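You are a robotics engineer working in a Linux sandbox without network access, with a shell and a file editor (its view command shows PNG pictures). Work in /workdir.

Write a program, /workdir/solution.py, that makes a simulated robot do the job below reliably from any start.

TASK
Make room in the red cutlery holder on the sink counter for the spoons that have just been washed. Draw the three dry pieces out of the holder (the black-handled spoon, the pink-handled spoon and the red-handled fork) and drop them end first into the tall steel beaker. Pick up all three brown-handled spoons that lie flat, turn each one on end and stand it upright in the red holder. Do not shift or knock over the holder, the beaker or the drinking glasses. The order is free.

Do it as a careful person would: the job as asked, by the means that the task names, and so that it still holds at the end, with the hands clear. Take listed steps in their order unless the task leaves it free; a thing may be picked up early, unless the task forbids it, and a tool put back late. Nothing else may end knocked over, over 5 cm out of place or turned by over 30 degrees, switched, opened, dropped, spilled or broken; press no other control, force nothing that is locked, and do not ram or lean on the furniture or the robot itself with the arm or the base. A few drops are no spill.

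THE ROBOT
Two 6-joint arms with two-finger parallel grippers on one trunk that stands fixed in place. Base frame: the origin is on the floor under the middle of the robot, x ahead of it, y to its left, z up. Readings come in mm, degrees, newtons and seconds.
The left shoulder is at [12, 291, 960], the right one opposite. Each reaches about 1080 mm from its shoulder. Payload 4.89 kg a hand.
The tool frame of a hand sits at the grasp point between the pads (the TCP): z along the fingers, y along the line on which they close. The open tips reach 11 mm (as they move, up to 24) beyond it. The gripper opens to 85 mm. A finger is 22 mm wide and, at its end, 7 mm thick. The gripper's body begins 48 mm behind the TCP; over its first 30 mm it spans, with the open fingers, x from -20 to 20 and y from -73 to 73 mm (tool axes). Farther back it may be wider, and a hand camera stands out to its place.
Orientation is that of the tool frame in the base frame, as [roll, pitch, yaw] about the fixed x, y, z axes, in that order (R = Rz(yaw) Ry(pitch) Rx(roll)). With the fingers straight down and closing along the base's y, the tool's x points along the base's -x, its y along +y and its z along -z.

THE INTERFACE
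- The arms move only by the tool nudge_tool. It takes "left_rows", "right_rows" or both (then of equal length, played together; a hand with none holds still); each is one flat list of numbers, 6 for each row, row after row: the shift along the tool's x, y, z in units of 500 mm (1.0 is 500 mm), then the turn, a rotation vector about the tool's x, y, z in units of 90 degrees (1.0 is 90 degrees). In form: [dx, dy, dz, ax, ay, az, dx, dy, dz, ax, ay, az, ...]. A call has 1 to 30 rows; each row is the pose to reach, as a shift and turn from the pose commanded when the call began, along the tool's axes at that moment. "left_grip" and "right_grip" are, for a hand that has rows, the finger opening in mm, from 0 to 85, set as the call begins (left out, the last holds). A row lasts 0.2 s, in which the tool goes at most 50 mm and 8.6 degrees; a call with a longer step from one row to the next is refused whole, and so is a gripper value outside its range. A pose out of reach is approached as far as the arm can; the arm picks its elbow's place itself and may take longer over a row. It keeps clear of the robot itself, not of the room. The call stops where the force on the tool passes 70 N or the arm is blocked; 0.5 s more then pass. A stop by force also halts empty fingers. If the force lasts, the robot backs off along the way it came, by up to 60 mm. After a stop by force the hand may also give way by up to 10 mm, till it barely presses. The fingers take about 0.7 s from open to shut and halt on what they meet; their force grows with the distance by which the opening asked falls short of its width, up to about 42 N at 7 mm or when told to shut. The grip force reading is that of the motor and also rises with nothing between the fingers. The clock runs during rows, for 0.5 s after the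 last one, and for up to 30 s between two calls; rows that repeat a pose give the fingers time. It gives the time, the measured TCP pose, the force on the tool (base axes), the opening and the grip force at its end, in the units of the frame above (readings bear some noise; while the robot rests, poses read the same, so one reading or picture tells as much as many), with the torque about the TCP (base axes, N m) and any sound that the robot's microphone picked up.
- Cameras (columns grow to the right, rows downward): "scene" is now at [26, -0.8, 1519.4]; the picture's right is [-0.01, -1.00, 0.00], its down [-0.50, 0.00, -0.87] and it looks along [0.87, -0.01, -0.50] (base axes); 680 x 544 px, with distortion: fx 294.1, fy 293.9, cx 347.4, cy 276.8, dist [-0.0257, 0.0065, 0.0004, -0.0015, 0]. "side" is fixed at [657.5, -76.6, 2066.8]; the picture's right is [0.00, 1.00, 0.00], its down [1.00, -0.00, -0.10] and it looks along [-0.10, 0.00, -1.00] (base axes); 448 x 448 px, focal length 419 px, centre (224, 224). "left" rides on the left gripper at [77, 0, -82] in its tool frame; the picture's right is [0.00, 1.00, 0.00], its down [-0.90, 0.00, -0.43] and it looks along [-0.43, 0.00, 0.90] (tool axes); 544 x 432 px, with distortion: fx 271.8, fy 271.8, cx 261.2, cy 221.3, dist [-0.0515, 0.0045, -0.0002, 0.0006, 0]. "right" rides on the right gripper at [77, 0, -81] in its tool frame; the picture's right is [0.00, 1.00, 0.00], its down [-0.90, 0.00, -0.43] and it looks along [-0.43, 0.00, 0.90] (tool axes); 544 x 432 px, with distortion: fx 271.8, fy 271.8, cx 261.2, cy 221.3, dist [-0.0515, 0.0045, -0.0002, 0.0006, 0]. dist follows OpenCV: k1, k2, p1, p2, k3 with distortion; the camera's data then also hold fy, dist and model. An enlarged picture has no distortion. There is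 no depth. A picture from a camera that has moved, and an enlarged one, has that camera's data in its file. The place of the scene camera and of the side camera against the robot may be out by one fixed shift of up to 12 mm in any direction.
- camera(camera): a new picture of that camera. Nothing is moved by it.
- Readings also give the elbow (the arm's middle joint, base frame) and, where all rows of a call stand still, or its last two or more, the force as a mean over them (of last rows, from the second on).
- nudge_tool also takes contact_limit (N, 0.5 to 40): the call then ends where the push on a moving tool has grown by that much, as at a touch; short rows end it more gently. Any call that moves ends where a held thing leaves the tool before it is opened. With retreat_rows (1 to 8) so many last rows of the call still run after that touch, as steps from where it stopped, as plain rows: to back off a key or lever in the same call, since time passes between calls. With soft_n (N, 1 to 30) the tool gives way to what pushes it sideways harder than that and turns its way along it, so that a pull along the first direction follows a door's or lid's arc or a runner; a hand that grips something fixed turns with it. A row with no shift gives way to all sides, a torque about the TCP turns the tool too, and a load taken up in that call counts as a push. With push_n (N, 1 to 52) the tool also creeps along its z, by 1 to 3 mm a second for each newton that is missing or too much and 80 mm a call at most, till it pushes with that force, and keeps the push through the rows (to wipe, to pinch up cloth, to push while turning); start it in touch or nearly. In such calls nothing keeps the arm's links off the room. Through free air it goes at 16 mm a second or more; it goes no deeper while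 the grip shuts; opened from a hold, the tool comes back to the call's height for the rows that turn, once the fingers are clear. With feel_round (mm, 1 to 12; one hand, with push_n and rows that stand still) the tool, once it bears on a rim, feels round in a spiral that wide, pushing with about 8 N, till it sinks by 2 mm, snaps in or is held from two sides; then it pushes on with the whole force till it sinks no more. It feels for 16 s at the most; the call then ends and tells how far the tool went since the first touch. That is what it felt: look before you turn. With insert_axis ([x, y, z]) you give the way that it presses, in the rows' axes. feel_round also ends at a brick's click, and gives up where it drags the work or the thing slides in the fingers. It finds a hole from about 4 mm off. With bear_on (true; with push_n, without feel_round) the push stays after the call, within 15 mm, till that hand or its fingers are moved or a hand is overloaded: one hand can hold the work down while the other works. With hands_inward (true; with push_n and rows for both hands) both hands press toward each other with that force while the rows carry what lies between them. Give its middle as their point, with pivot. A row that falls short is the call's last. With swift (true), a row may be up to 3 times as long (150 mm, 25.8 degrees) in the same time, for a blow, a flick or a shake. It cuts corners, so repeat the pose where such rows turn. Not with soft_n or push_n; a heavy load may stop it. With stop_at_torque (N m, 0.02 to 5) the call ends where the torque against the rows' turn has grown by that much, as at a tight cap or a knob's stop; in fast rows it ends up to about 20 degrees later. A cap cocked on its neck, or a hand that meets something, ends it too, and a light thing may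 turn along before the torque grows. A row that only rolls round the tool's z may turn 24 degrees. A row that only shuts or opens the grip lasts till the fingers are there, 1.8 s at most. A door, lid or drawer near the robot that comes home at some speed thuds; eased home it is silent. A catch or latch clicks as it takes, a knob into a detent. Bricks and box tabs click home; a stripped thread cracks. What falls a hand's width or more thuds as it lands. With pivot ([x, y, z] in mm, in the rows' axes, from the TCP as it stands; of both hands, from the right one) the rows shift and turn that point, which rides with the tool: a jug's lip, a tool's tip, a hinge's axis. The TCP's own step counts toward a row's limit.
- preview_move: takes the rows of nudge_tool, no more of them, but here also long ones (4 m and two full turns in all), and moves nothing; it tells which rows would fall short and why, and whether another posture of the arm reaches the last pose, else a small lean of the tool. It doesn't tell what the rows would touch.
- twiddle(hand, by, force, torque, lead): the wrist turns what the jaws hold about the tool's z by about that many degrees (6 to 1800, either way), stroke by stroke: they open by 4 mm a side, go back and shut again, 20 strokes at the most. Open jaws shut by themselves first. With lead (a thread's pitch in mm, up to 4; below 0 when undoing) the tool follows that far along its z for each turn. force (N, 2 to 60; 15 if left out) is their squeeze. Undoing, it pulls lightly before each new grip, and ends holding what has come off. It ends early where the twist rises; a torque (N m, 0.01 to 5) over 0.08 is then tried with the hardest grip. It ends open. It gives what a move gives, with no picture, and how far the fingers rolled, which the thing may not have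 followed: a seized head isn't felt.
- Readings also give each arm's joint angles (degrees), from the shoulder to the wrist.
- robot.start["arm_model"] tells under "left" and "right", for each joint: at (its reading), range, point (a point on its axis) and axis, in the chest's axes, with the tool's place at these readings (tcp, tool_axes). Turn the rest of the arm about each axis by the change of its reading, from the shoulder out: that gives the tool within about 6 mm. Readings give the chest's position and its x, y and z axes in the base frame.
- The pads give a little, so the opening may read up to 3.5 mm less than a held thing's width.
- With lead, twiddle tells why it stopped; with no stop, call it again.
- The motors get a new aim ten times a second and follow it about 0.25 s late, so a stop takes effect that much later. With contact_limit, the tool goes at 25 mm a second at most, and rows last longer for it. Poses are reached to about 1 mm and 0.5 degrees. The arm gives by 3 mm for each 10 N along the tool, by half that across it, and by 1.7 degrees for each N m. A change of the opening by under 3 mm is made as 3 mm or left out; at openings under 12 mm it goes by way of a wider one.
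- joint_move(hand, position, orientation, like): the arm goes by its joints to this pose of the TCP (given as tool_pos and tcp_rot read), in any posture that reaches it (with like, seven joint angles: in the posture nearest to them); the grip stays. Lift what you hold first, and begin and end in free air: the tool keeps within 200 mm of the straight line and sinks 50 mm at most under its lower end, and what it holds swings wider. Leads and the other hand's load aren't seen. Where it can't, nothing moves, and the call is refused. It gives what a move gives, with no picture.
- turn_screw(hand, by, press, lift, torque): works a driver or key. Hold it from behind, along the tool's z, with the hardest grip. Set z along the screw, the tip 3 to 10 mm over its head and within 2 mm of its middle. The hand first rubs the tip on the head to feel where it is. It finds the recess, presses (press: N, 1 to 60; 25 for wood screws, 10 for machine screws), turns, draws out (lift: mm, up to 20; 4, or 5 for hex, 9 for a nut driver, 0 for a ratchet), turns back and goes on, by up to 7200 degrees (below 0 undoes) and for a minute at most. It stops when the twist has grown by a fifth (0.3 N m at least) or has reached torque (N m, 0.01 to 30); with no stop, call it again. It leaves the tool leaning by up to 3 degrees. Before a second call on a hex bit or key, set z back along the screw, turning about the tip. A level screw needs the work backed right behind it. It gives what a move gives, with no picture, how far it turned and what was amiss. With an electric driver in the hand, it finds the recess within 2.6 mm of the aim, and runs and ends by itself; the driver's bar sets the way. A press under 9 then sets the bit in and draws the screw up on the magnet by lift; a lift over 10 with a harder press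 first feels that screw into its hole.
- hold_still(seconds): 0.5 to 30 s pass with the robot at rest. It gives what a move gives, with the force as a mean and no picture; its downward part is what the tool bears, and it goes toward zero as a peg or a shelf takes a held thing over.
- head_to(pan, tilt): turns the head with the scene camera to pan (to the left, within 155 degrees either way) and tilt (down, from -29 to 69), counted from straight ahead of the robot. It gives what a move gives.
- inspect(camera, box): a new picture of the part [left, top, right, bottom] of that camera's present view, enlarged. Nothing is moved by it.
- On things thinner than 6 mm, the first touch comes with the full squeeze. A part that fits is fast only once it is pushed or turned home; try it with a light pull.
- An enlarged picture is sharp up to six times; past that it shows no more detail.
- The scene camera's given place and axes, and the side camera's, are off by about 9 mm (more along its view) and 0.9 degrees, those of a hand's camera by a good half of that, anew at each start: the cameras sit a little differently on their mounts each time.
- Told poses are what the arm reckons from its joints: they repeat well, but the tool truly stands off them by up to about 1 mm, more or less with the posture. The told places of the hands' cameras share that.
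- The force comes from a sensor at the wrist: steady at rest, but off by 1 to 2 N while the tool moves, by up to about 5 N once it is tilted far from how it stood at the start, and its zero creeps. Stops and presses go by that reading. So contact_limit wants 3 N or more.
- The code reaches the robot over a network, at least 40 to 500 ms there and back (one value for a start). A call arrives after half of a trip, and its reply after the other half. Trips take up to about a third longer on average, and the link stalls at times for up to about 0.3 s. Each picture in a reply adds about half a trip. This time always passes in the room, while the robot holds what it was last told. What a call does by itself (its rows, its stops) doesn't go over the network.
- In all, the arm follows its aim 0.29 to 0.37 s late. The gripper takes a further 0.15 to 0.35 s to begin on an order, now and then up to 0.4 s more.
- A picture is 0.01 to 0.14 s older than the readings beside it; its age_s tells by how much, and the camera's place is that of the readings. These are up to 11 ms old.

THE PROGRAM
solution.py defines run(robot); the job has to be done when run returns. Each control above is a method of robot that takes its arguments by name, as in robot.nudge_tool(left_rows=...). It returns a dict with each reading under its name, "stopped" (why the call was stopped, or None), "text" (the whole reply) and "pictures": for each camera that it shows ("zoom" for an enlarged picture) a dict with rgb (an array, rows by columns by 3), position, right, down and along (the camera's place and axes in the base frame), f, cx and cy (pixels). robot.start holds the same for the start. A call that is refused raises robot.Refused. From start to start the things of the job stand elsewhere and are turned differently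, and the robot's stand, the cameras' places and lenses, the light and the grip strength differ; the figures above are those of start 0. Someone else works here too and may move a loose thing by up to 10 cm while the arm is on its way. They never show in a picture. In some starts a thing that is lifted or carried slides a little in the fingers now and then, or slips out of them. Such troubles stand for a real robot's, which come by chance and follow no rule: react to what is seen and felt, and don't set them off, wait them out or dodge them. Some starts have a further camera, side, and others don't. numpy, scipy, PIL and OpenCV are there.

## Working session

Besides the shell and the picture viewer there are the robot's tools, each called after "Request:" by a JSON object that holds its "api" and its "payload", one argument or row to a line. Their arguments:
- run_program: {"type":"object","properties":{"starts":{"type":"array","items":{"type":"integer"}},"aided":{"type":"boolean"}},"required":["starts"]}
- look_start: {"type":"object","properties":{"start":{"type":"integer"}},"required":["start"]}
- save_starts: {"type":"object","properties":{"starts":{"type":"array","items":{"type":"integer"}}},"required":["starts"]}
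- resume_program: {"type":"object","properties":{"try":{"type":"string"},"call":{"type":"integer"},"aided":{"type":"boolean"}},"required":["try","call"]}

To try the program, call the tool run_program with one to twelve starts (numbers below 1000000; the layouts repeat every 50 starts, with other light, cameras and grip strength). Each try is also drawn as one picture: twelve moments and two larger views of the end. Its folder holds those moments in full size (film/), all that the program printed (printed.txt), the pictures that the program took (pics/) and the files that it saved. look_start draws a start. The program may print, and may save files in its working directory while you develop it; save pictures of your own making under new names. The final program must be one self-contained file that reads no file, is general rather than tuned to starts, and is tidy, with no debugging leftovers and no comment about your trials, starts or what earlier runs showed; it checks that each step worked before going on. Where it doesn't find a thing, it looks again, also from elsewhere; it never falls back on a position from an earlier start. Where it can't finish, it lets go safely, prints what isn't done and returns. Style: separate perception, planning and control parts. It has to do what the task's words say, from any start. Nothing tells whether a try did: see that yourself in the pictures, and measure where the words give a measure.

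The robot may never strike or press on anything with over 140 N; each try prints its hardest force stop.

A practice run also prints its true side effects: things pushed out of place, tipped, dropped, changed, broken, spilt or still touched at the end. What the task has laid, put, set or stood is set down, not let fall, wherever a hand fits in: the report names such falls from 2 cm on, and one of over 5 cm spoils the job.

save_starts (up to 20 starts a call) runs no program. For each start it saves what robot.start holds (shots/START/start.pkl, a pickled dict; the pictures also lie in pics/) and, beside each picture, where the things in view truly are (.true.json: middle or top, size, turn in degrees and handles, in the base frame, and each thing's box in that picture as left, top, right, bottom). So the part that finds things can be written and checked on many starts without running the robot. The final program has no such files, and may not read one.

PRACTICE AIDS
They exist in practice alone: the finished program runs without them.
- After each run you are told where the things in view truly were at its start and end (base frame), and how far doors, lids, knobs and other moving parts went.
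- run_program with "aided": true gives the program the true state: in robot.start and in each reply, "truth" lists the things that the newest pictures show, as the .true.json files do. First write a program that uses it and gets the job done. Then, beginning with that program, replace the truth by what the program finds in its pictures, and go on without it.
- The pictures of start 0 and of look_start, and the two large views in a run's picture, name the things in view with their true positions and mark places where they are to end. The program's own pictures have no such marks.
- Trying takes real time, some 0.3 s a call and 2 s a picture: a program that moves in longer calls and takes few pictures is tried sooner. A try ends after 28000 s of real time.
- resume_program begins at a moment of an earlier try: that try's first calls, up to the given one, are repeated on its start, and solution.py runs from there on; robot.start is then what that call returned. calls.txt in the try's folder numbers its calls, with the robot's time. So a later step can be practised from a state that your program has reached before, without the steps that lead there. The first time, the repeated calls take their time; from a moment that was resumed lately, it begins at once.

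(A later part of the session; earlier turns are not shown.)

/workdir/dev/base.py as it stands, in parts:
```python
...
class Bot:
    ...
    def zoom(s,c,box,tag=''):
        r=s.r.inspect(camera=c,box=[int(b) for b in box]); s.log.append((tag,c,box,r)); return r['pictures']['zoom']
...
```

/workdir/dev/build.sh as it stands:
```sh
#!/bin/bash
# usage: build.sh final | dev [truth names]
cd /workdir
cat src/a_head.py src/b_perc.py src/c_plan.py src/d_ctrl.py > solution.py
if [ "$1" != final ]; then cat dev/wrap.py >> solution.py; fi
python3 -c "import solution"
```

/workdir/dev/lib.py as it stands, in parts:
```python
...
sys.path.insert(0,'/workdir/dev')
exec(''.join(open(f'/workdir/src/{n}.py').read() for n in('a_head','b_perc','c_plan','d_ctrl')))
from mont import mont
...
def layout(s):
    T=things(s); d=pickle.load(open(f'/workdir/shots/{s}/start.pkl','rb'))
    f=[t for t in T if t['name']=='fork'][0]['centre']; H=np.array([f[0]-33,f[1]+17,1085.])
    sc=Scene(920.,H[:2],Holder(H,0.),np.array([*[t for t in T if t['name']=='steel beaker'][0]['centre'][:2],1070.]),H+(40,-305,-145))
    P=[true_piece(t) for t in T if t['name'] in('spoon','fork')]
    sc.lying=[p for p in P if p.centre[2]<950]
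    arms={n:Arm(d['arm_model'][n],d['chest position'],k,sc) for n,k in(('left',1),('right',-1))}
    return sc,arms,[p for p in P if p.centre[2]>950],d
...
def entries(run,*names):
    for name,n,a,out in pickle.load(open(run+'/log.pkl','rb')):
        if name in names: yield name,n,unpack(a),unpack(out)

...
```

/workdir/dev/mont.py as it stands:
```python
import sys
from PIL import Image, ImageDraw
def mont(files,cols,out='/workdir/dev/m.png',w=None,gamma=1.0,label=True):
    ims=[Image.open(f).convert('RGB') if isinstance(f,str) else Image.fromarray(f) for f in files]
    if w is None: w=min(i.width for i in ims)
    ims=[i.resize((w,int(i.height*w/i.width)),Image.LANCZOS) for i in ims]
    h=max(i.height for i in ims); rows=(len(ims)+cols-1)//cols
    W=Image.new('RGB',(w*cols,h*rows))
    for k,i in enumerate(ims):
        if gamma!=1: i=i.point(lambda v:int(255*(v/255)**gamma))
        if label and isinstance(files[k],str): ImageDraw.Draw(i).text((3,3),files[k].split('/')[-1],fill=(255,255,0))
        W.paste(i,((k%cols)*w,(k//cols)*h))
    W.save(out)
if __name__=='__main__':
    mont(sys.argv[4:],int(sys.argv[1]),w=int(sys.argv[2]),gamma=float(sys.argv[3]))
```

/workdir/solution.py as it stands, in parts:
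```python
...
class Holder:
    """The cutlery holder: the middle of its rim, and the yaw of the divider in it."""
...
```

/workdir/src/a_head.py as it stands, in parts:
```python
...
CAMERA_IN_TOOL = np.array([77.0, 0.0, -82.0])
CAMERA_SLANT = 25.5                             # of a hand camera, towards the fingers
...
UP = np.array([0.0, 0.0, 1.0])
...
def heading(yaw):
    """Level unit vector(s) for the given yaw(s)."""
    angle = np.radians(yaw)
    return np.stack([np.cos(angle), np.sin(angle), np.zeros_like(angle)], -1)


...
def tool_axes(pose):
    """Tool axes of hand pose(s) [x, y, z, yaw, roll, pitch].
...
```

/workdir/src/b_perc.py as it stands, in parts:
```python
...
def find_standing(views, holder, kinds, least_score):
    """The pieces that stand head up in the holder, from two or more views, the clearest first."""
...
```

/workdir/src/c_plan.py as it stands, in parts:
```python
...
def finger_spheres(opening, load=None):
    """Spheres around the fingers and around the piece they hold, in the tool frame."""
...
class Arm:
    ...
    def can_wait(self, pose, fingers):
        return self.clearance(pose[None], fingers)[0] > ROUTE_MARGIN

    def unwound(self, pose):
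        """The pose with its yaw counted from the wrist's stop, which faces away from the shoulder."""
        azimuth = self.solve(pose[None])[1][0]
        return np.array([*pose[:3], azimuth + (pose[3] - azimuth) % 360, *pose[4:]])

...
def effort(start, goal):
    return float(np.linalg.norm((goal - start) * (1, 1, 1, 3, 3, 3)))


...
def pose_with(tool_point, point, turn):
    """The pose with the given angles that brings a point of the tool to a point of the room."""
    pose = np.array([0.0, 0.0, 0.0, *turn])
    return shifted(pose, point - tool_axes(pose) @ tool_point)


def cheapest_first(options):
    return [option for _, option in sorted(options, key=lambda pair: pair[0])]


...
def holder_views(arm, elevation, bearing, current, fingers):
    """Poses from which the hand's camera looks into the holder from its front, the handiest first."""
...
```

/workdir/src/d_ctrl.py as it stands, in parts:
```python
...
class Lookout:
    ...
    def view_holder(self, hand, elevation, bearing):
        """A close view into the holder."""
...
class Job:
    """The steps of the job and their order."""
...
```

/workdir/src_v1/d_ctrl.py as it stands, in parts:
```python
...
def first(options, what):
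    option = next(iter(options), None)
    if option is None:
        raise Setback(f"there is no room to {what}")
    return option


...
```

View /workdir/dev/m.png

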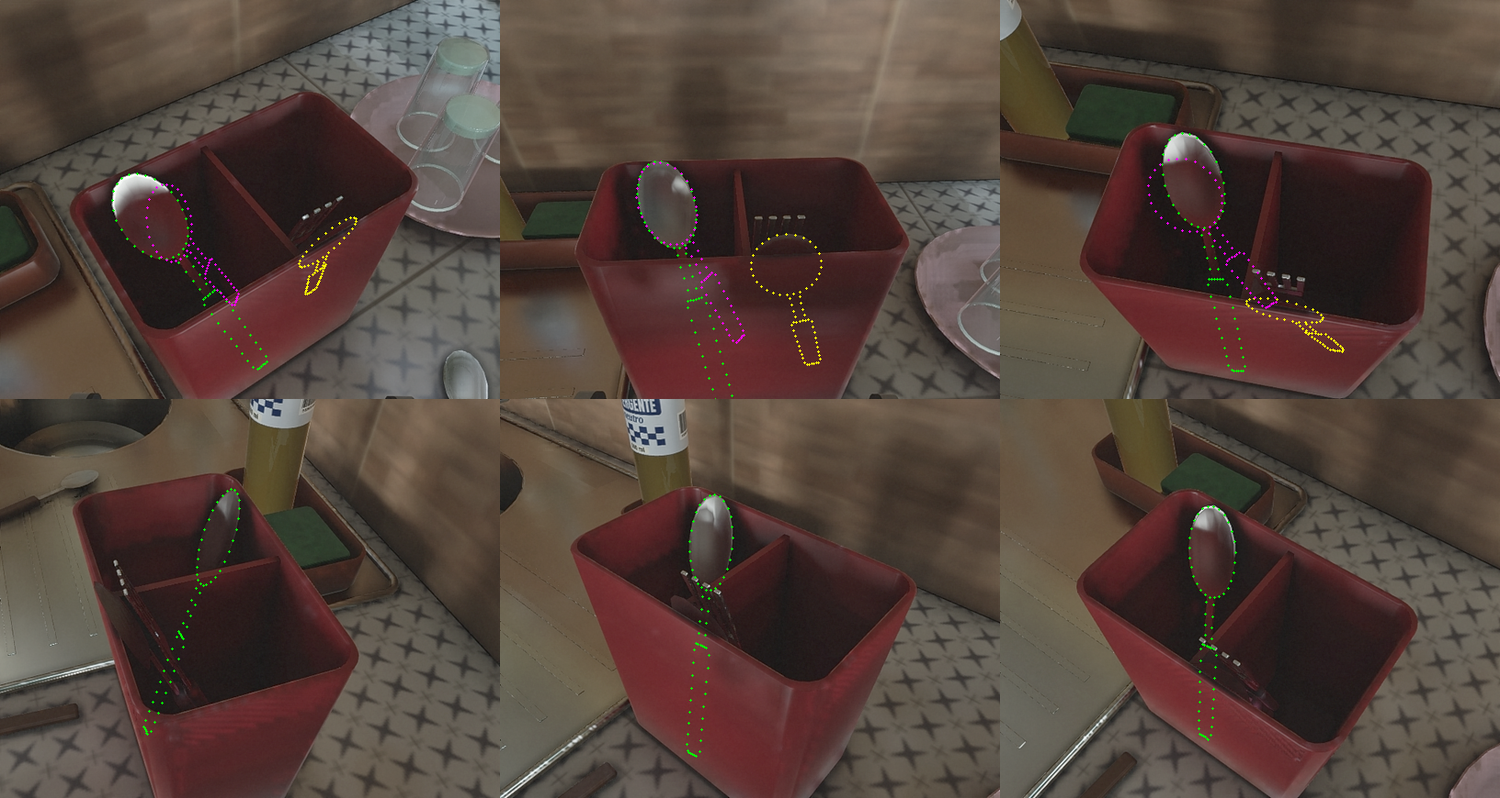

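```bash
cd /workdir && cp -r src src_v2 && cat > dev/sub.py <<'E'
def sub(p,*pairs):
    p='/workdir/src/'+p+'.py'; s=open(p).read()
    for a,b in pairs:
        if isinstance(a,tuple):
            i=s.index(a[0]); j=s.index(a[1],i); s=s[:i]+b+s[j:]
        else:
            assert s.count(a)==1,(p,a,s.count(a))
            s=s.replace(a,b)
    open(p,'w').write(s)
E
cd dev; python3 - <<'E'
from sub import sub
sub('c_plan',(("def holder_views","# --- How to take"),'''def holder_views(arm, elevation, bearing, current, fingers):
    """Poses from which the hand's camera looks into the holder, the handiest first."""
    holder, slope, options = arm.scene.holder, math.radians(elevation), []
    for distance, dip, skew in itertools.product((175, 210, 260, 330), range(-17, 26, 7), range(-18, 19, 6)):
        eye = holder.rim + distance * (math.sin(slope) * UP
                                       - math.cos(slope) * heading(holder.yaw + bearing))
        pitch = 90 + CAMERA_SLANT - elevation - dip
        pose = pose_with(CAMERA_IN_TOOL, eye, (holder.yaw + bearing + skew, 0, pitch))
        if arm.can_wait(pose, fingers):
            travel = effort(arm.unwound(current), arm.unwound(pose))
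            options.append((travel + 8 * abs(distance - 210) + 10 * abs(skew) + 15 * abs(dip - 18), pose))
    return cheapest_first(options)


'''))
E
cat > t8.py <<'E'
from lib import *
seen=set()
for s in range(30):
    sc,arms,st,d=layout(s)
    if tuple(sc.origin.round(-1)) in seen: continue
    seen.add(tuple(sc.origin.round(-1))); A=arms['right']; o=[]
    for e,b in((32,12),(80,10),(90,10),(98,10),(105,10),(110,10),(98,40),(105,40),(70,90),(60,100),(70,-40)):
        v=holder_views(A,e,b,np.array([700,0,1130,0,0,50.]),finger_spheres(85))
        o.append(f"{np.linalg.norm(v[0][:3]+tool_axes(v[0])@CAMERA_IN_TOOL-sc.holder.rim):.0f}/{115.5-e-v[0][5]:.0f}" if v else '-')
    print(sc.origin,*o)
E
python3 t8.py
```

```text
[790.  20.] 210/18 210/18 210/11 210/-3 210/-10 210/-17 210/4 210/-10 210/18 210/18 210/18
[840.  20.] 210/18 210/18 210/4 210/-10 175/-17 - 210/-10 175/-17 210/18 210/18 210/18
[740.  20.] 210/18 210/18 210/18 210/11 210/-3 210/-10 210/11 210/-3 210/18 210/18 210/18
[790. -30.] 210/18 210/18 210/18 210/4 210/-3 210/-10 210/4 210/-3 210/18 210/18 210/18
[740. -30.] 260/25 210/18 210/18 210/18 210/4 210/-3 210/18 210/4 210/18 210/18 210/18
[790.  70.] 260/18 210/18 210/11 210/-3 210/-17 175/-17 210/-3 210/-17 210/18 210/18 210/11
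[840. -30.] 260/25 210/18 210/11 210/-3 210/-17 175/-17 210/-3 210/-17 210/18 210/18 210/18
```

```bash
cd /workdir && cat > dev/mkresume.py <<'E'
# usage: mkresume.py run  -> prints a shim that skips the survey
import sys; sys.path.insert(0,'/workdir/dev')
from lib import *
r='/workdir/runs/'+sys.argv[1]; G={}
for name,n,a,out in entries(r,'calibrate','find_tray','find_beaker','find_holder'):
    if n>10 and name not in G: G[name]=out
d=pickle.load(open('/workdir/shots/0/start.pkl','rb'))
print(f'''
_ji=Job.__init__
def ji(self,robot):
    robot.start=dict(robot.start,arm_model={json.loads(json.dumps(d['arm_model'],default=lambda o:o.tolist()))},pictures={{n:robot.camera(camera=n)['pictures'][n] for n in('left','right')}})
    _ji(self,robot); s=self.scene; self.surveyed=True
    s.holder=Holder(np.array({G['find_holder'].rim.tolist()}),0.); s.origin=s.holder.rim[:2]; s.beaker=np.array({G['find_beaker'].tolist()}); s.tray=np.array({G['find_tray'].tolist()})
    self.hands[0].mount,self.hands[0].counter=np.array({G['calibrate'][0].tolist()}),{float(G['calibrate'][1])}; s.counter=self.hands[0].counter
Job.__init__=ji
''')
E
dev/build.sh dev; python3 dev/mkresume.py 017_start75 >> solution.py; cat >> solution.py <<'E'
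def jr(self):
    V=[self.lookout.view_holder(self.hand,*p) for p in((90,10),(105,10),(105,40),(70,105),(62,125),(22,10),(22,35))]
    find_standing(V,self.scene.holder,['fork'],0.9)
Job.run=jr
E
```

```text
(no output)
```

Request:
{"api": "resume_program", "payload": {
  "try": "017_start75",
  "call": 42,
  "aided": true
}}

```text
start 75: the program ran to its end; ended at 141 s after 12 calls; force stops 0; side effects: none; picture: runs/021_start75/film.png
truly, at the start (base frame, mm): spoon middle [841.0, 1.0, 1011.0], turned -1.0 degrees; steel beaker middle [661.0, -384.0, 995.0], turned 143.0 degrees; fork middle [873.0, 3.0, 1016.0], turned 0.0 degrees; spoon middle [854.0, 38.0, 1013.0], turned 16.0 degrees; spoon middle [759.0, 412.0, 927.0], turned 24.0 degrees; spoon middle [657.0, 81.0, 924.0], turned 176.0 degrees; spoon middle [646.0, -50.0, 924.0], turned -42.0 degrees
truly, at the end (base frame, mm): spoon middle [822.0, 3.0, 1013.0], turned 180.0 degrees; steel beaker middle [661.0, -384.0, 995.0], turned 143.0 degrees; fork middle [831.0, 4.0, 1013.0], turned 178.0 degrees; spoon middle [841.0, 53.0, 1007.0], turned 22.0 degrees; spoon middle [759.0, 412.0, 927.0], turned 24.0 degrees; cutlery holder top [841.0, 20.0, 924.0], turned -90.0 degrees; spoon middle [657.0, 81.0, 924.0], turned 176.0 degrees; spoon middle [646.0, -50.0, 924.0], turned -42.0 degrees; cutlery holder middle [841.0, 20.0, 1002.0], turned -90.0 degrees; drinking glass middle [860.0, -227.0, 970.0], turned -90.0 degrees; drinking glass middle [925.0, -285.0, 970.0], turned -90.0 degrees; glass tray middle [880.0, -285.0, 930.0], turned -90.0 degrees; drinking glass middle [860.0, -343.0, 970.0], turned -90.0 degrees; lid middle [1020.0, 285.0, 1152.0], turned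 -90.0 degrees; sponge middle [1020.0, 195.0, 943.0]; dish soap bottle middle [1020.0, 285.0, 1043.0], turned -90.0 degrees
t).run()
File "solution.py", line 1741, in jr
V=[self.lookout.view_holder(self.hand,*p) for p in((90,10),(105,10),(105,40),(70,105),(62,125),(22,10),(22,35))]
File "solution.py", line 1421, in view_holder
hand.travel(holder_views(hand.arm, elevation, bearing, hand.pose, hand.viewing_fingers),
WIDE_OPEN)
File "solution.py", line 1253, in travel
raise Setback(f"the {self.name} arm has no free way")
<run_path>.Setback: the right arm has no free way
```

```bash
cd /workdir/dev && python3 -c "
from mont import mont; import glob
f=sorted(glob.glob('../runs/021_start75/pics/*zoom.png'))[-7:]; print(f); mont(f[:6],3,w=500,gamma=0.55)"
```

```text
['../runs/021_start75/pics/060_zoom.png', '../runs/021_start75/pics/063_zoom.png', '../runs/021_start75/pics/069_zoom.png', '../runs/021_start75/pics/071_zoom.png']
```

View /workdir/dev/m.png

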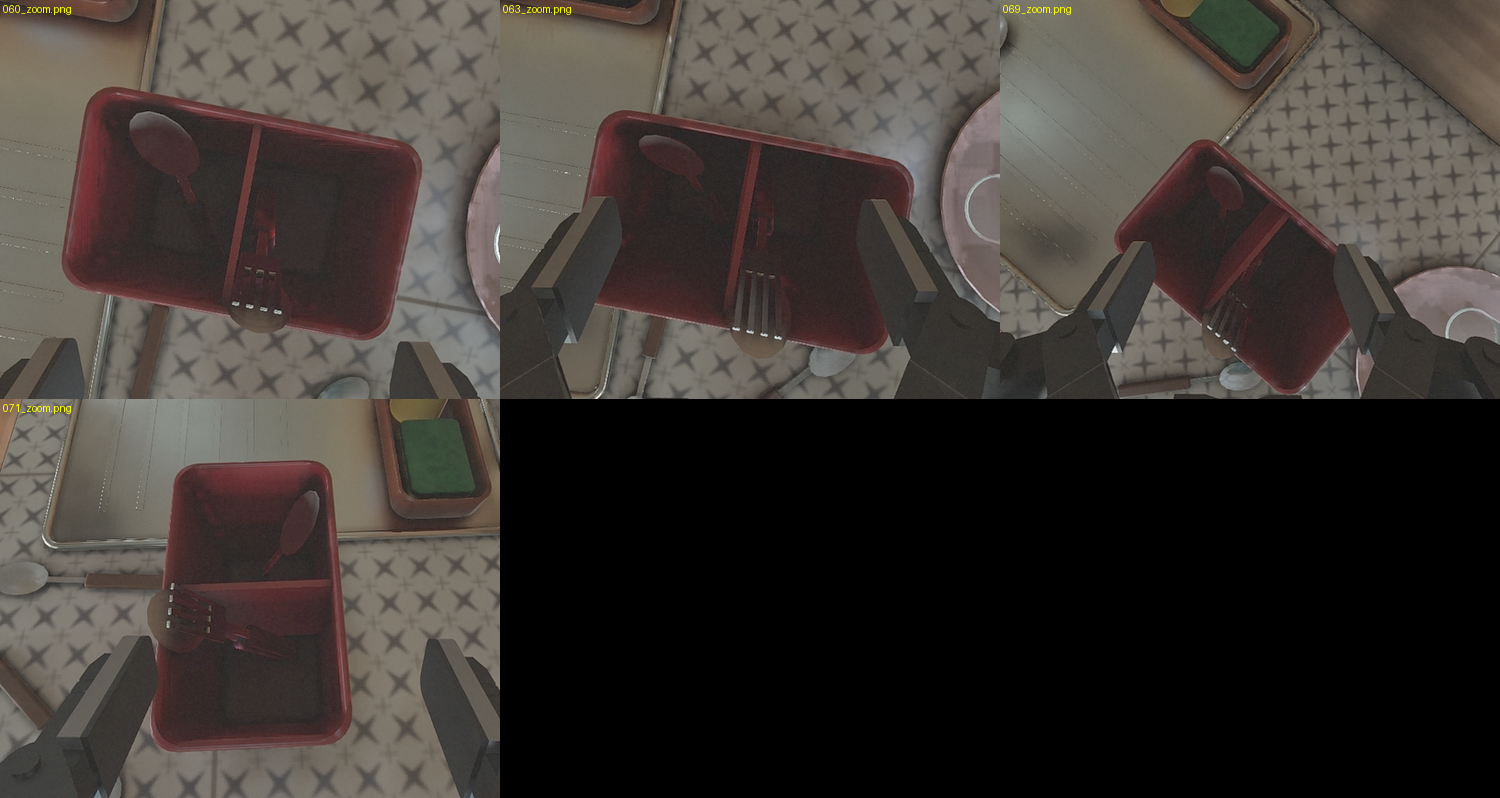

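```bash
cd /workdir && ls && wc -l src/*.py && cat src/a_head.py && cat src/c_plan.py
```

```text
dev
pics
runs
shots
solution.py
src
src_v1
src_v2
start0
  145 src/a_head.py
  480 src/b_perc.py
  498 src/c_plan.py
  517 src/d_ctrl.py
 1640 total
"""Move the dry cutlery from the red holder to the beaker; stand the washed spoons in the holder.

Every piece is carried by the sides of its head, so that it goes into its container handle first.
The file has four parts: shared geometry, perception, planning and control. Lengths are in mm and
angles in degrees, in the robot's base frame unless said otherwise.
"""
import heapq
import itertools
import math
from dataclasses import dataclass, field, replace

import cv2
import numpy as np
from scipy.optimize import least_squares
from scipy.spatial.transform import Rotation

# ==================================================================================================
# Shared geometry
# ==================================================================================================

DRY_PIECES = ("spoon", "spoon", "fork")
WASHED_SPOONS = 3

COUNTER_HEIGHT = 920.0                          # nominal; measured when the cameras are calibrated
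WORK_AREA = ((380.0, -620.0), (1020.0, 680.0))  # corners of the area that the arms can serve
HOLDER_HALF = np.array([50.0, 82.0])            # half depth and half width at the rim
HOLDER_HEIGHT = 165.0
HOLDER_WALL = 4.0
HOLDER_FLOOR = 4.0
BEAKER_RADII = (47.7, 52.5)                     # inner and outer edge of the rim
BEAKER_HEIGHT = 150.0
BEAKER_FLOOR = 4.0
TRAY_RADIUS = 125.0
TRAY_HEIGHT = 20.0
GLASS_HEIGHT = 100.0
HALF_LENGTH = 92.5                              # of a piece of cutlery
HALF_THICKNESS = 4.0
HANDLE_WIDTH = 14.0
HEAD_WIDTH = {"spoon": 30.0, "fork": 19.0}      # as the fingers feel it
HEAD_THICKNESS = 5.0
HEAD_MIDDLE = 66.0                              # from the middle of the piece

WIDE_OPEN = 85.0
CAMERA_IN_TOOL = np.array([77.0, 0.0, -82.0])
CAMERA_SLANT = 25.5                             # of a hand camera, towards the fingers
SIGHT_IN_TOOL = Rotation.from_euler("y", -CAMERA_SLANT, degrees=True).apply((0.0, 0.0, 1.0))
UP = np.array([0.0, 0.0, 1.0])
FINGERS_DOWN = np.diag([1.0, -1.0, -1.0])


def unit(vectors):
    return vectors / np.maximum(np.linalg.norm(vectors, axis=-1, keepdims=True), 1e-9)


def heading(yaw):
    """Level unit vector(s) for the given yaw(s)."""
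    angle = np.radians(yaw)
    return np.stack([np.cos(angle), np.sin(angle), np.zeros_like(angle)], -1)


def yaw_axes(yaw):
    """Rotation matrices about the vertical."""
    ahead = heading(yaw)
    return np.stack([ahead, np.cross(UP, ahead), np.broadcast_to(UP, ahead.shape)], -1)


def yaw_of(vector):
    return math.degrees(math.atan2(vector[1], vector[0]))


def wrap(angle):
    return (angle + 180.0) % 360.0 - 180.0


def place(points, origins, axes):
    """Points given in a body's frame, for each of many poses of that body."""
    return origins[:, None, :] + points @ np.swapaxes(axes, 1, 2)


def tool_axes(pose):
    """Tool axes of hand pose(s) [x, y, z, yaw, roll, pitch].

    At zero roll and pitch the fingers point down and the camera stands out towards the yaw.
    Pitch swings the fingers towards the yaw, which brings the camera on top.
    """
    angles = np.asarray(pose)[..., 3:] * (1, 1, -1)
    return Rotation.from_euler("ZXY", angles, degrees=True).as_matrix() @ FINGERS_DOWN


def hand_pose(position, axes):
    angles = Rotation.from_matrix(axes @ FINGERS_DOWN).as_euler("ZXY", degrees=True)
    return np.concatenate([position, angles * (1, 1, -1)])


def shifted(pose, shift):
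    return np.concatenate([pose[:3] + shift, pose[3:]])


def finger_reach(opening):
    """How far the tips reach beyond the TCP; the fingers swing on 57 mm links."""
    return 24.0 - 0.925 * (57.0 - math.sqrt(57.0 ** 2 - (opening / 2 - 5) ** 2))


@dataclass(eq=False)
class Piece:
    """A piece of cutlery. Its axes run towards the head, across the head and through its face."""
    kind: str
    centre: np.ndarray
    axes: np.ndarray
    score: float = 0.0
    washed: bool = False

    @property
    def along(self):
        return self.axes[:, 0]

    def point(self, distance):
        return self.centre + np.multiply.outer(distance, self.along)

    def resembles(self, other):
        """Whether a rough sighting may be of the same piece as the other."""
        return np.linalg.norm(self.centre - other.centre) < 50 and abs(self.along @ other.along) > 0.9

    def into_tool(self, pose):
        axes = tool_axes(pose)
        return replace(self, centre=(self.centre - pose[:3]) @ axes, axes=axes.T @ self.axes)

    def out_of_tool(self, pose):
        axes = tool_axes(pose)
        return replace(self, centre=pose[:3] + axes @ self.centre, axes=axes @ self.axes)


@dataclass(eq=False)
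class Holder:
    """The cutlery holder: the middle of its rim, and the yaw of the divider in it."""
    rim: np.ndarray
    yaw: float

    def local(self, points):
        return (points - self.rim) @ yaw_axes(self.yaw)

    def world(self, points):
        return self.rim + np.asarray(points) @ yaw_axes(self.yaw).T


# ==================================================================================================
# Planning
# ==================================================================================================

PAD_HALF_WIDTH = 11.0
PINCH_POINT = np.array([0.0, 0.0, 18.0])    # where a piece sits between the pads
ROUTE_MARGIN = 15.0                         # clearance on the way
CLOSE_MARGIN = 4.0                          # clearance of all but the fingers while they are at work
HOVER = 45.0                                # from where the fingers come down on a lying piece
STANDING_HEIGHT = 191.0                     # that cutlery in a container reaches above the counter
CARRY_HEIGHT = 197.0                        # of a carried piece's foot above the counter
HAND_BODY = np.array([                      # spheres [x, y, z, radius] in the tool frame
    [78, 0, -88, 24], [81, 0, -105, 28], [50, 0, -118, 16], [-44, 0, -108, 26],
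    [0, 0, -80, 28], [0, 48, -75, 27], [0, -48, -75, 27],
    [0, 0, -125, 42], [0, 0, -165, 42], [0, 0, -205, 44], [0, 0, -242, 48], [0, 0, -270, 48]], float)

# The sink counter, as pairs of corners measured from the foot of the holder.
FAR = 5000.0
WORKTOP = np.array([(-300.0, -570.0), (130.0, 500.0)])
FLAT_PARTS = np.array([((-280, -540), (110, 55)),           # tiles
                       ((-205, 125), (110, 470))])          # drainboard, inside its raised edge
FITTINGS = np.array([((120, -FAR, -FAR), (FAR, FAR, 70)),   # sponge dish
                     ((145, -FAR, -FAR), (FAR, FAR, 255)),  # bottle
                     ((230, -FAR, -FAR), (FAR, FAR, FAR)),  # wall
                     ((-100, 600, -FAR), (FAR, FAR, 450)),  # tap
                     ((-FAR, -FAR, -FAR), (FAR, -570, 230))])   # ledge


def finger_spheres(opening, load=None):
    """Spheres around the fingers and around the piece they hold, in the tool frame."""
    tip = finger_reach(opening)
    spheres = [[0, side * (opening / 2 + out), tip - back, radius] for side in (-1, 1)
               for out, back, radius in ((2, 9, 13), (5, 26, 13), (12, 48, 18))]
    if load:
        spheres += [[*point, 10] for point in load.point(np.linspace(-85, 85, 10))]
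    return np.array(spheres, float)


def box_distance(points, low, high):
    outside = np.maximum(np.subtract(low, points), np.subtract(points, high))
    return np.linalg.norm(np.maximum(outside, 0), axis=-1) + np.minimum(outside.max(-1), 0)


def column_distance(points, middle, radius, bottom, top):
    spread = np.linalg.norm(points[..., :2] - middle[:2], axis=-1)
    return box_distance(np.stack([spread, points[..., 2]], -1), (-radius, bottom), (radius, top))


def rest_pose(side):
    return np.array([350.0, side * 440.0, 1310.0, 180.0, 0.0, 0.0])


@dataclass
class Scene:
    """What is known of the counter and the things on it."""
    counter: float = COUNTER_HEIGHT
    origin: np.ndarray = None                   # where the holder was first found
    holder: Holder = None
    beaker: np.ndarray = None                   # the middle of its rim
    tray: np.ndarray = None
    lying: list = field(default_factory=list)
    stood: list = field(default_factory=list)   # feet of the washed spoons, in the holder's frame
    dry: list = field(default_factory=lambda: list(DRY_PIECES))     # not yet in the beaker
    holder_emptied: bool = False                # no dry piece is left in it, although some are missing
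    dropped: list = field(default_factory=list)     # pieces that slipped out in the open

    def note_delivered(self, piece):
        if piece.washed:
            self.stood.append(self.holder.local(piece.point(-HALF_LENGTH)))
        elif self.dry:
            self.dry.remove(piece.kind if piece.kind in self.dry else self.dry[0])

    def note_fallen(self, piece):
        """Work out where a piece went that slipped out of the fingers."""
        foot = piece.point(-HALF_LENGTH)
        in_holder = (np.abs(self.holder.local(foot)[:2]) < HOLDER_HALF - 10).all()
        in_beaker = np.linalg.norm((foot - self.beaker)[:2]) < BEAKER_RADII[0] - 10
        if foot[2] > self.beaker[2] - 30 or not (in_holder or in_beaker):
            self.dropped.append(piece)
        if in_holder if piece.washed else in_beaker:
            self.note_delivered(piece)
        elif not (in_holder or in_beaker):
            centre = np.append(piece.centre[:2], self.counter + HALF_THICKNESS)
            self.lying.append(replace(piece, centre=centre, axes=yaw_axes(yaw_of(piece.along))))

    def dry_strays(self):
        """The kinds of the dry pieces that may have come to lie on the counter."""
        missing = self.dry if self.holder_emptied else []
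        return {*missing, *(piece.kind for piece in self.dropped if not piece.washed)}

    def undone(self):
        """What is left of the job, in words."""
        return ([f"a dry {kind} is not in the beaker" for kind in self.dry]
                + ["a washed spoon is not in the holder"] * (WASHED_SPOONS - len(self.stood)))

    def distance(self, points):
        """Distance from each point to the nearest obstacle."""
        local = points - (*self.origin, self.counter)
        overhang = (*(HOLDER_HALF + 3), STANDING_HEIGHT - HOLDER_HEIGHT)
        distances = [local[..., 2], *(box_distance(local, *box) for box in FITTINGS),
                     box_distance(self.holder.local(points), (*-HOLDER_HALF - 3, -FAR), overhang)]
        for middle, radius, height in ((self.beaker, BEAKER_RADII[1] + 6, STANDING_HEIGHT),
                                       (self.tray, TRAY_RADIUS, TRAY_HEIGHT),
                                       (self.tray, TRAY_RADIUS - 15, GLASS_HEIGHT)):
            if middle is not None:
                distances.append(column_distance(points, middle, radius, 0, self.counter + height))
        return np.min(distances, 0)

    def is_flat(self, points):
        local = points[:, :2] - self.origin
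        return any(((low <= local) & (local <= high)).all() for low, high in FLAT_PARTS)

    def overhang(self, point):
        """How far the point is from being well over the counter."""
        return max(self.origin[0] + WORKTOP[0, 0] + 60 - point[0], 0.0)

    def spots(self, step, height):
        """A grid of points over the worktop."""
        counts = np.ceil(np.ptp(WORKTOP, axis=0) / step).astype(int)
        shares = (np.array(list(np.ndindex(*counts))) + 0.5) / counts
        corner = self.origin + WORKTOP[0]
        return [np.append(corner + share * np.ptp(WORKTOP, axis=0), self.counter + height)
                for share in shares]


class Arm:
    """Reach, joint limits and collision-free routes of one arm, with its elbow up."""

    def __init__(self, model, chest, side, scene):
        base, shoulder, _, elbow, wrist, bend, flange = np.array(model["point"]) + chest
        hinge, bend_axis, tool_axis = np.array(model["axis"])[[1, 5, 6]]
        self.side, self.scene, self.base, self.ranges = side, scene, base, model["range"]
        self.upper = np.linalg.norm(np.cross(elbow - shoulder, hinge))
        self.fore = np.linalg.norm(np.cross(wrist - elbow, hinge))
        self.offset = (bend - base) @ hinge
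        self.crank = abs((flange - bend) @ bend_axis)
        self.tool = abs((np.add(model["tcp"], chest) - bend) @ tool_axis)

    def solve(self, poses):
        """Per pose: is it in reach, the arm's azimuth, the last joint, spheres around the links."""
        axes = tool_axes(poses)
        fingers = axes[:, :, 2]
        centre = poses[:, :3] - self.tool * fingers
        out = centre - self.base
        radius = np.maximum(np.linalg.norm(out[:, :2], axis=1), abs(self.offset) + 1)
        azimuth = np.degrees(np.arctan2(out[:, 1], out[:, 0]) - np.arcsin(self.offset / radius))
        radial, hinge = heading(azimuth), heading(azimuth + 90)
        crank = unit(np.cross(fingers, hinge))
        bend = centre - self.crank * crank
        wrist = bend - self.offset * hinge
        span = np.linalg.norm(wrist - self.base, axis=1)
        forward = ((wrist - self.base) * radial).sum(1)
        rise = np.arctan2(wrist[:, 2] - self.base[2], forward) + np.arccos(np.clip(
            (self.upper ** 2 + span ** 2 - self.fore ** 2) / (2 * self.upper * span), -1, 1))
        elbow = self.base + self.upper * (np.cos(rise)[:, None] * radial + np.sin(rise)[:, None] * UP)
        flexion = np.degrees(np.arccos(np.clip(
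            (span ** 2 - self.upper ** 2 - self.fore ** 2) / (2 * self.upper * self.fore), -1, 1)))
        nod = 90 + flexion + np.degrees(np.arctan2(crank[:, 2], (crank * radial).sum(1)) - rise)
        roll = np.degrees(np.arctan2((crank * axes[:, :, 1]).sum(1), -(crank * axes[:, :, 0]).sum(1)))
        fold = self.side * (fingers * hinge).sum(1)
        fine = ((flexion > 22) & (flexion < self.ranges[3][1] - 18) & (forward > 120)
                & (nod > self.ranges[4][0] + 5) & (nod < self.ranges[4][1] - 5)
                & (fold > -0.88) & (fold < 0.8) & (np.abs(roll) < self.ranges[6][1] - 3)
                & (centre[:, 0] > 200) & (self.side * azimuth > -55))
        links = [(elbow + share * (wrist - elbow), 46) for share in np.linspace(0.15, 1, 8)]
        links += [(elbow + share * self.offset * hinge, 68) for share in (0, 0.6, 1.1)]
        links += [(wrist + share * (bend - wrist), 48) for share in (-0.2, 0.5, 1)]
        links += [(bend + share * (centre - bend), 48) for share in (-0.25, 0.5)]
        spheres = np.stack([np.column_stack([at, np.full(len(at), size)]) for at, size in links], 1)
        return fine, azimuth, roll, spheres

    def clearance(self, poses, fingers=None):
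        """Free space around the arm along a run of poses; -inf from where it can't follow them."""
        fine, _, roll, links = self.solve(poses)
        fine[1:] &= np.abs(np.diff(roll)) < 90
        parts = HAND_BODY if fingers is None else np.vstack([HAND_BODY, fingers])
        points = np.hstack([links[..., :3], place(parts[:, :3], poses[:, :3], tool_axes(poses))])
< truncated lines 338-356 >
...through a small roadmap, or None."""
        start, goal = self.unwound(start), self.unwound(goal)
        front = self.scene.origin[0] - 220
        spots = [start[:2], goal[:2], *((front, self.side * y) for y in (0, 160, 320))]
        heights = [start[2], goal[2], *(self.scene.counter + np.array([150, 270, 380, 440]))]
        turns = [start[3:], goal[3:], (start[3], 0, 0), (goal[3], 0, 0)]
        vias = [self.unwound(np.array([*spot, height, *turn]))
                for spot, height, turn in itertools.product(spots, heights, turns)]
        nodes = [start, goal] + [via for via in vias if self.can_wait(via, fingers)]
        room = [min(ROUTE_MARGIN, self.clearance(node[None], fingers)[0] - 2) for node in nodes]
        if room[1] < -ROUTE_MARGIN:
            return None
        queue, reached = [(0.0, 0.0, (0,))], set()
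        while queue:
            _, cost, path = heapq.heappop(queue)
            here = path[-1]
            if here in reached:
                continue
            if len(path) > 1:
                way = between(nodes[path[-2]], nodes[here], 15, 4)
                needed = max(min(room[here], room[path[-2]]), -ROUTE_MARGIN)
                if self.clearance(way, fingers)[1:].min() < needed:
                    continue
            if here == 1:
                return [nodes[k] for k in path]
            reached.add(here)
            for k in set(range(len(nodes))) - reached:
                total = cost + effort(nodes[here], nodes[k]) + 30
                heapq.heappush(queue, (total + effort(nodes[k], goal), total, path + (k,)))
        return None


def effort(start, goal):
    return float(np.linalg.norm((goal - start) * (1, 1, 1, 3, 3, 3)))


def nearest_turn(pose, reference):
    return np.concatenate([pose[:3], reference[3:] + wrap(pose[3:] - reference[3:])])


def between(start, goal, step, turn):
    """Evenly spaced poses from start to goal, both included."""
    change = goal - start
    count = max(np.linalg.norm(change[:3]) / step, np.linalg.norm(change[3:]) / turn, 1)
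    return np.linspace(start, goal, math.ceil(count) + 1)


def pose_with(tool_point, point, turn):
    """The pose with the given angles that brings a point of the tool to a point of the room."""
    pose = np.array([0.0, 0.0, 0.0, *turn])
    return shifted(pose, point - tool_axes(pose) @ tool_point)


def cheapest_first(options):
    return [option for _, option in sorted(options, key=lambda pair: pair[0])]


def way_up(arm, pose, fingers):
    """How far the hand has to rise for the arm to be clear of everything; zero if that is no help."""
    return next((rise for rise in range(0, 260, 20) if arm.can_wait(shifted(pose, rise * UP), fingers)), 0)


# --- Where to look from ---

def overhead_views(arm, target, current, load, fingers):
    """Poses from which the hand's camera looks down on a target, the handiest first."""
    options = []
    for yaw, pitch, distance in itertools.product(range(0, 360, 30), (25, 5, 45), (230, 290, 360)):
        aim = CAMERA_IN_TOOL + distance * SIGHT_IN_TOOL + (0.12 * distance, 0, 0)
        if load:
            aim[0] += 0.3 * distance
        pose = pose_with(aim, target, (yaw, 0, pitch))
        if arm.can_wait(pose, fingers):
            cost = effort(arm.unwound(current), arm.unwound(pose)) + 8 * distance + 20 * abs(pitch - 25)
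            if load:
                cost += 10 * arm.scene.overhang(load.out_of_tool(pose).centre)
            options.append((cost, pose))
    return cheapest_first(options)


def holder_views(arm, elevation, bearing, current, fingers):
    """Poses from which the hand's camera looks into the holder, the handiest first."""
    holder, slope, options = arm.scene.holder, math.radians(elevation), []
    for distance, dip, skew in itertools.product((175, 210, 260, 330), range(-17, 26, 7), range(-18, 19, 6)):
        eye = holder.rim + distance * (math.sin(slope) * UP
                                       - math.cos(slope) * heading(holder.yaw + bearing))
        pitch = 90 + CAMERA_SLANT - elevation - dip
        pose = pose_with(CAMERA_IN_TOOL, eye, (holder.yaw + bearing + skew, 0, pitch))
        if arm.can_wait(pose, fingers):
            travel = effort(arm.unwound(current), arm.unwound(pose))
            options.append((travel + 8 * abs(distance - 210) + 10 * abs(skew) + 15 * abs(dip - 18), pose))
    return cheapest_first(options)


# --- How to take a piece ---

def hanging_pose(load, foot, yaw, lean=(0.0, 0.0)):
    """The pose at which the held piece stands on `foot`, leaning away from the hand and to the right."""
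    slant = math.degrees(math.atan2(-load.along[2], load.along[0]))
    return pose_with(load.point(-HALF_LENGTH), foot, (yaw, lean[1], 90 - slant - lean[0]))


def as_gripped(piece, pose):
    """The piece in the tool frame, once the pads have centred it and turned it into line."""
    held = piece.into_tool(pose)
    along = unit(held.along * (1, 0, 1))
    across = np.array([0.0, -1.0, 0.0])
    if abs(held.axes[1, 1]) < 0.6:
        across = np.cross(along, across)
    return replace(held, centre=held.centre * (1, 0, 1),
                   axes=np.column_stack([along, across, np.cross(along, across)]))


@dataclass
class Grip:
    """How to take a piece: the poses before, at and after closing, and the finger openings."""
    before: np.ndarray
    at: np.ndarray
    after: np.ndarray
    opening: float
    width: float


def standing_grip(arm, piece, closing, width, play):
    """A way to take a piece by the end that stands out of the holder and draw it out, or None."""
    holder = arm.scene.holder
    closing = closing * np.sign(closing @ heading(holder.yaw + 90))
    roll = np.clip(math.degrees(math.asin(closing[2])), -8, 8)
    level = holder.rim[2] + 1.5 + abs(math.sin(math.radians(roll))) * ((width + play) / 2 + 7)
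    spot = piece.point((level - piece.centre[2]) / piece.along[2])
    compartment = np.sign(holder.local(piece.centre)[1]) * HOLDER_HALF[1] / 2
    way_out = holder.world((-5, compartment, CARRY_HEIGHT - HOLDER_HEIGHT))
    for skew, pitch in itertools.product((0, 7, -7, 14, -14, 21, 28), (52, 45, 59, 38, 66)):
        yaw = yaw_of(closing) - 90 + arm.side * skew
        at = pose_with((-PAD_HALF_WIDTH, 0, finger_reach(width)), spot + 2 * heading(yaw),
                       (yaw, roll, pitch))
        before = shifted(at, 42 * UP - 22 * heading(yaw))
        if not arm.can_pass(before, at):
            continue
        for turn in (10, -10):
            after = hanging_pose(as_gripped(piece, at), way_out, yaw + arm.side * turn)
            if arm.can_pass(at, after):
                return Grip(before, at, after, width + play, width)
    return None


def drawing_plans(arm, pieces):
    """(piece, grip) for the standing pieces, beginning with the nearest: nothing leans on that."""
    holder = arm.scene.holder
    pieces = sorted(pieces, key=lambda piece: holder.local(piece.point(HEAD_MIDDLE - 20))[0])
    for handy, piece in itertools.product((True, False), pieces):
        faces_hand = abs(piece.axes[:, 1] @ heading(holder.yaw + 90)) > 0.6
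        if faces_hand == handy:
            grip = standing_grip(arm, piece, piece.axes[:, 1], HEAD_WIDTH[piece.kind], 9)
        else:
            grip = standing_grip(arm, piece, piece.axes[:, 2], HEAD_THICKNESS, 20)
        if grip:
            yield piece, grip


def spacing(points, pieces):
    """The least level distance from the points to the edge of any of the lying pieces."""
    stations = np.linspace(-88, 80, 22)
    half_widths = np.where(stations > 45, 18.0, 7.0)
    return min(((np.linalg.norm(points[:, None, :2] - piece.point(stations)[:, :2], axis=-1)
                 - half_widths).min() for piece in pieces), default=np.inf)


def lying_grip(arm, piece, others, station, width, turn, tilt):
    """The grip across a lying piece at a distance from its middle, or None if there is no room."""
    opening = width + 16
    spot = np.append(piece.point(station)[:2], arm.scene.counter)
    at = pose_with((np.sign(tilt) * PAD_HALF_WIDTH, 0, finger_reach(opening)), spot,
                   (yaw_of(piece.along) + turn, 0, -tilt))
    above = shifted(at, HOVER * UP)
    tips = spot + np.outer((-1, 1), piece.axes[:, 1]) * (opening / 2 + 4)
    if (arm.clearance(above[None], finger_spheres(opening))[0] > 3 and spacing(tips, others) > 4
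            and arm.can_pass(above, at)):
        return Grip(above, at, above, opening, width)
    return None


def head_grip(arm, piece, others, slants=((32, 18), (24, 14))):
    """A grip on a lying piece's head, slanted so that the hand clears a container's rim later."""
    grips = (lying_grip(arm, piece, others, HALF_LENGTH - depth, HEAD_WIDTH[piece.kind], 0, tilt)
             for tilt, depth in slants)
    return next(filter(None, grips), None)


def upending_grip(arm, piece, others):
    """A head grip with which this arm can stand the piece in its container, or None."""
    grip = head_grip(arm, piece, others)
    return grip if grip and any(insertions(arm, as_gripped(piece, grip.at))) else None


def shifting_grip(arm, piece, others):
    """Any grip by which this arm can lay an awkward piece down anew, or None."""
    stations = [(-16, HANDLE_WIDTH), (-48, HANDLE_WIDTH), (HEAD_MIDDLE, HEAD_WIDTH[piece.kind]),
                (-78, HANDLE_WIDTH)]
    grips = (lying_grip(arm, piece, others, station, width, turn, tilt) for tilt, (station, width), turn
             in itertools.product((0, -18, 18, -35, 32, -50), stations, (180, 0)))
    return next((grip for grip in itertools.islice(filter(None, grips), 3)
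                 if laying_plan(arm, as_gripped(piece, grip.at), grip.after, others)), None)


def next_to_pick(arms, pieces):
    """The lying piece to take next and the arm for it. The first arm is the one at work."""
    for crossing, find_grip, arm in itertools.product((130, FAR), (upending_grip, shifting_grip), arms):
        for piece in sorted(pieces, key=lambda p, side=arm.side: -side * p.centre[1]):
            others = [other for other in pieces if other is not piece]
            suited = piece.washed or arm.side * arm.scene.beaker[1] >= 0
            if suited and -arm.side * piece.centre[1] < crossing and find_grip(arm, piece, others):
                return arm, piece
    return max(arms, key=lambda arm: arm.side * pieces[0].centre[1]), pieces[0]


# --- How to put a piece down ---

def laying_places(arm, load, current, others):
    """(pose, piece there) for the places where the held piece would be easy to take by its head."""
    scene, start = arm.scene, arm.unwound(current)
    here = np.append(load.out_of_tool(current).centre[:2], scene.counter + HALF_THICKNESS)
    pitch = math.degrees(math.atan(load.along[2] / load.along[0]))
    options = [(2 * np.linalg.norm(centre - here) + abs(turn), (centre, start[3] + turn))
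               for centre in [here, *scene.spots(45, HALF_THICKNESS)] for turn in range(-180, 181, 30)]
    for centre, yaw in cheapest_first(options):
        laid = replace(load, centre=centre, axes=yaw_axes(yaw + 180.0 * (load.along[0] < 0)))
        spine = laid.point(np.linspace(-HALF_LENGTH, HALF_LENGTH, 12))
        if not scene.is_flat(spine) or spacing(spine, others) < 30:
            continue
        pose = pose_with(load.centre, centre, (yaw, 0, pitch))
        above = shifted(pose, HOVER * UP)
        askew = (replace(laid, centre=centre + 12 * laid.along, axes=yaw_axes(skew) @ laid.axes)
                 for skew in (0.0, -8.0, 8.0))
        if (scene.distance(spine + 25 * UP).min() > 25 and abs(arm.unwound(pose)[3] - yaw) < 1
                and all(head_grip(arm, variant, others, [(32, 18)]) for variant in askew)
                and arm.can_wait(above, finger_spheres(40)) and arm.can_pass(above, pose)):
            yield pose, laid


def laying_plan(arm, load, current, others):
    """The nearest of those places that there is a way to, or None."""
    fingers = finger_spheres(HEAD_WIDTH[load.kind], load)
    for pose, laid in itertools.islice(laying_places(arm, load, current, others), 6):
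        if arm.route(current, shifted(pose, HOVER * UP), fingers):
            return pose, laid
    return None


def holder_targets(arm):
    """For each spot in the holder, the best first, its ways in as (entry, foot, yaw, lean).

    The fingers end a little below the rim and need a compartment's whole width to open. So they keep
    to its middle, and only the feet of the spoons are set apart.
    """
    holder, stood = arm.scene.holder, arm.scene.stood
    counts = {side: sum(side * foot[1] > 0 for foot in stood) for side in (arm.side, -arm.side)}
    for spread, side in itertools.product((8, 20), sorted(counts, key=counts.get)):
        middle, aside = side * (HOLDER_HALF[1] / 2 - 1), side * spread * (-1) ** counts[side]
        roll = math.degrees(math.atan(aside / (HOLDER_HEIGHT - HOLDER_FLOOR)))
        entry = holder.world((-5, middle + aside / 2, CARRY_HEIGHT - HOLDER_HEIGHT))
        ways = []
        for skew, lean in itertools.product(arm.side * np.array([0, 8, 16, 24, -8, 32]), (7, 10, 14)):
            depth = max(26 - 14 * counts[side] - 2 * HALF_LENGTH * math.sin(math.radians(lean)), -30)
            across = middle + aside + 14 * math.sin(math.radians(skew))
            foot = holder.world((depth, across, HOLDER_FLOOR - HOLDER_HEIGHT))
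            ways.append((entry, foot, holder.yaw + skew, (lean, roll)))
        yield ways


def beaker_targets(arm):
    """For each spot in the beaker, the best first, its ways in as (entry, foot, yaw, lean).

    The spots lie near the middle, where the floor is flat, and are filled from the far side.
    """
    rim, count = arm.scene.beaker, len(DRY_PIECES) - len(arm.scene.dry)
    spots = [(6, -9, 0), (2, 9, 0), (-13, 0, 0), (-6, -18, 0), (-6, 18, 0)]
    leans = (8, 12) if count else (12, 8)
    for spot in spots[count:] + spots[:count]:
        ways = []
        for lean, yaw in itertools.product(leans, arm.side * np.array([30, 15, 45, 0, 60, 75, 90, -15, -30])):
            over = rim + yaw_axes(yaw) @ spot - BEAKER_HEIGHT * UP
            ways.append((over + CARRY_HEIGHT * UP, over + BEAKER_FLOOR * UP, yaw, (lean, 0)))
        yield ways


def insertions(arm, load):
    """For each spot in its container, the poses above and down that stand the held piece there."""
    if load.along[0] < 0 or np.linalg.norm(load.point(-HALF_LENGTH) - PINCH_POINT) < 155:
        return
    for ways in holder_targets(arm) if load.washed else beaker_targets(arm):
        for entry, foot, yaw, lean in ways:
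            above, down = hanging_pose(load, entry, yaw), hanging_pose(load, foot, yaw, lean)
            if arm.can_pass(above, down) and arm.can_pass(down, withdrawn(down)):
                yield above, down
                break


def withdrawn(pose):
    """Where the open hand goes after letting go of a standing piece."""
    return shifted(pose, 55 * UP - 35 * heading(pose[3]))
```

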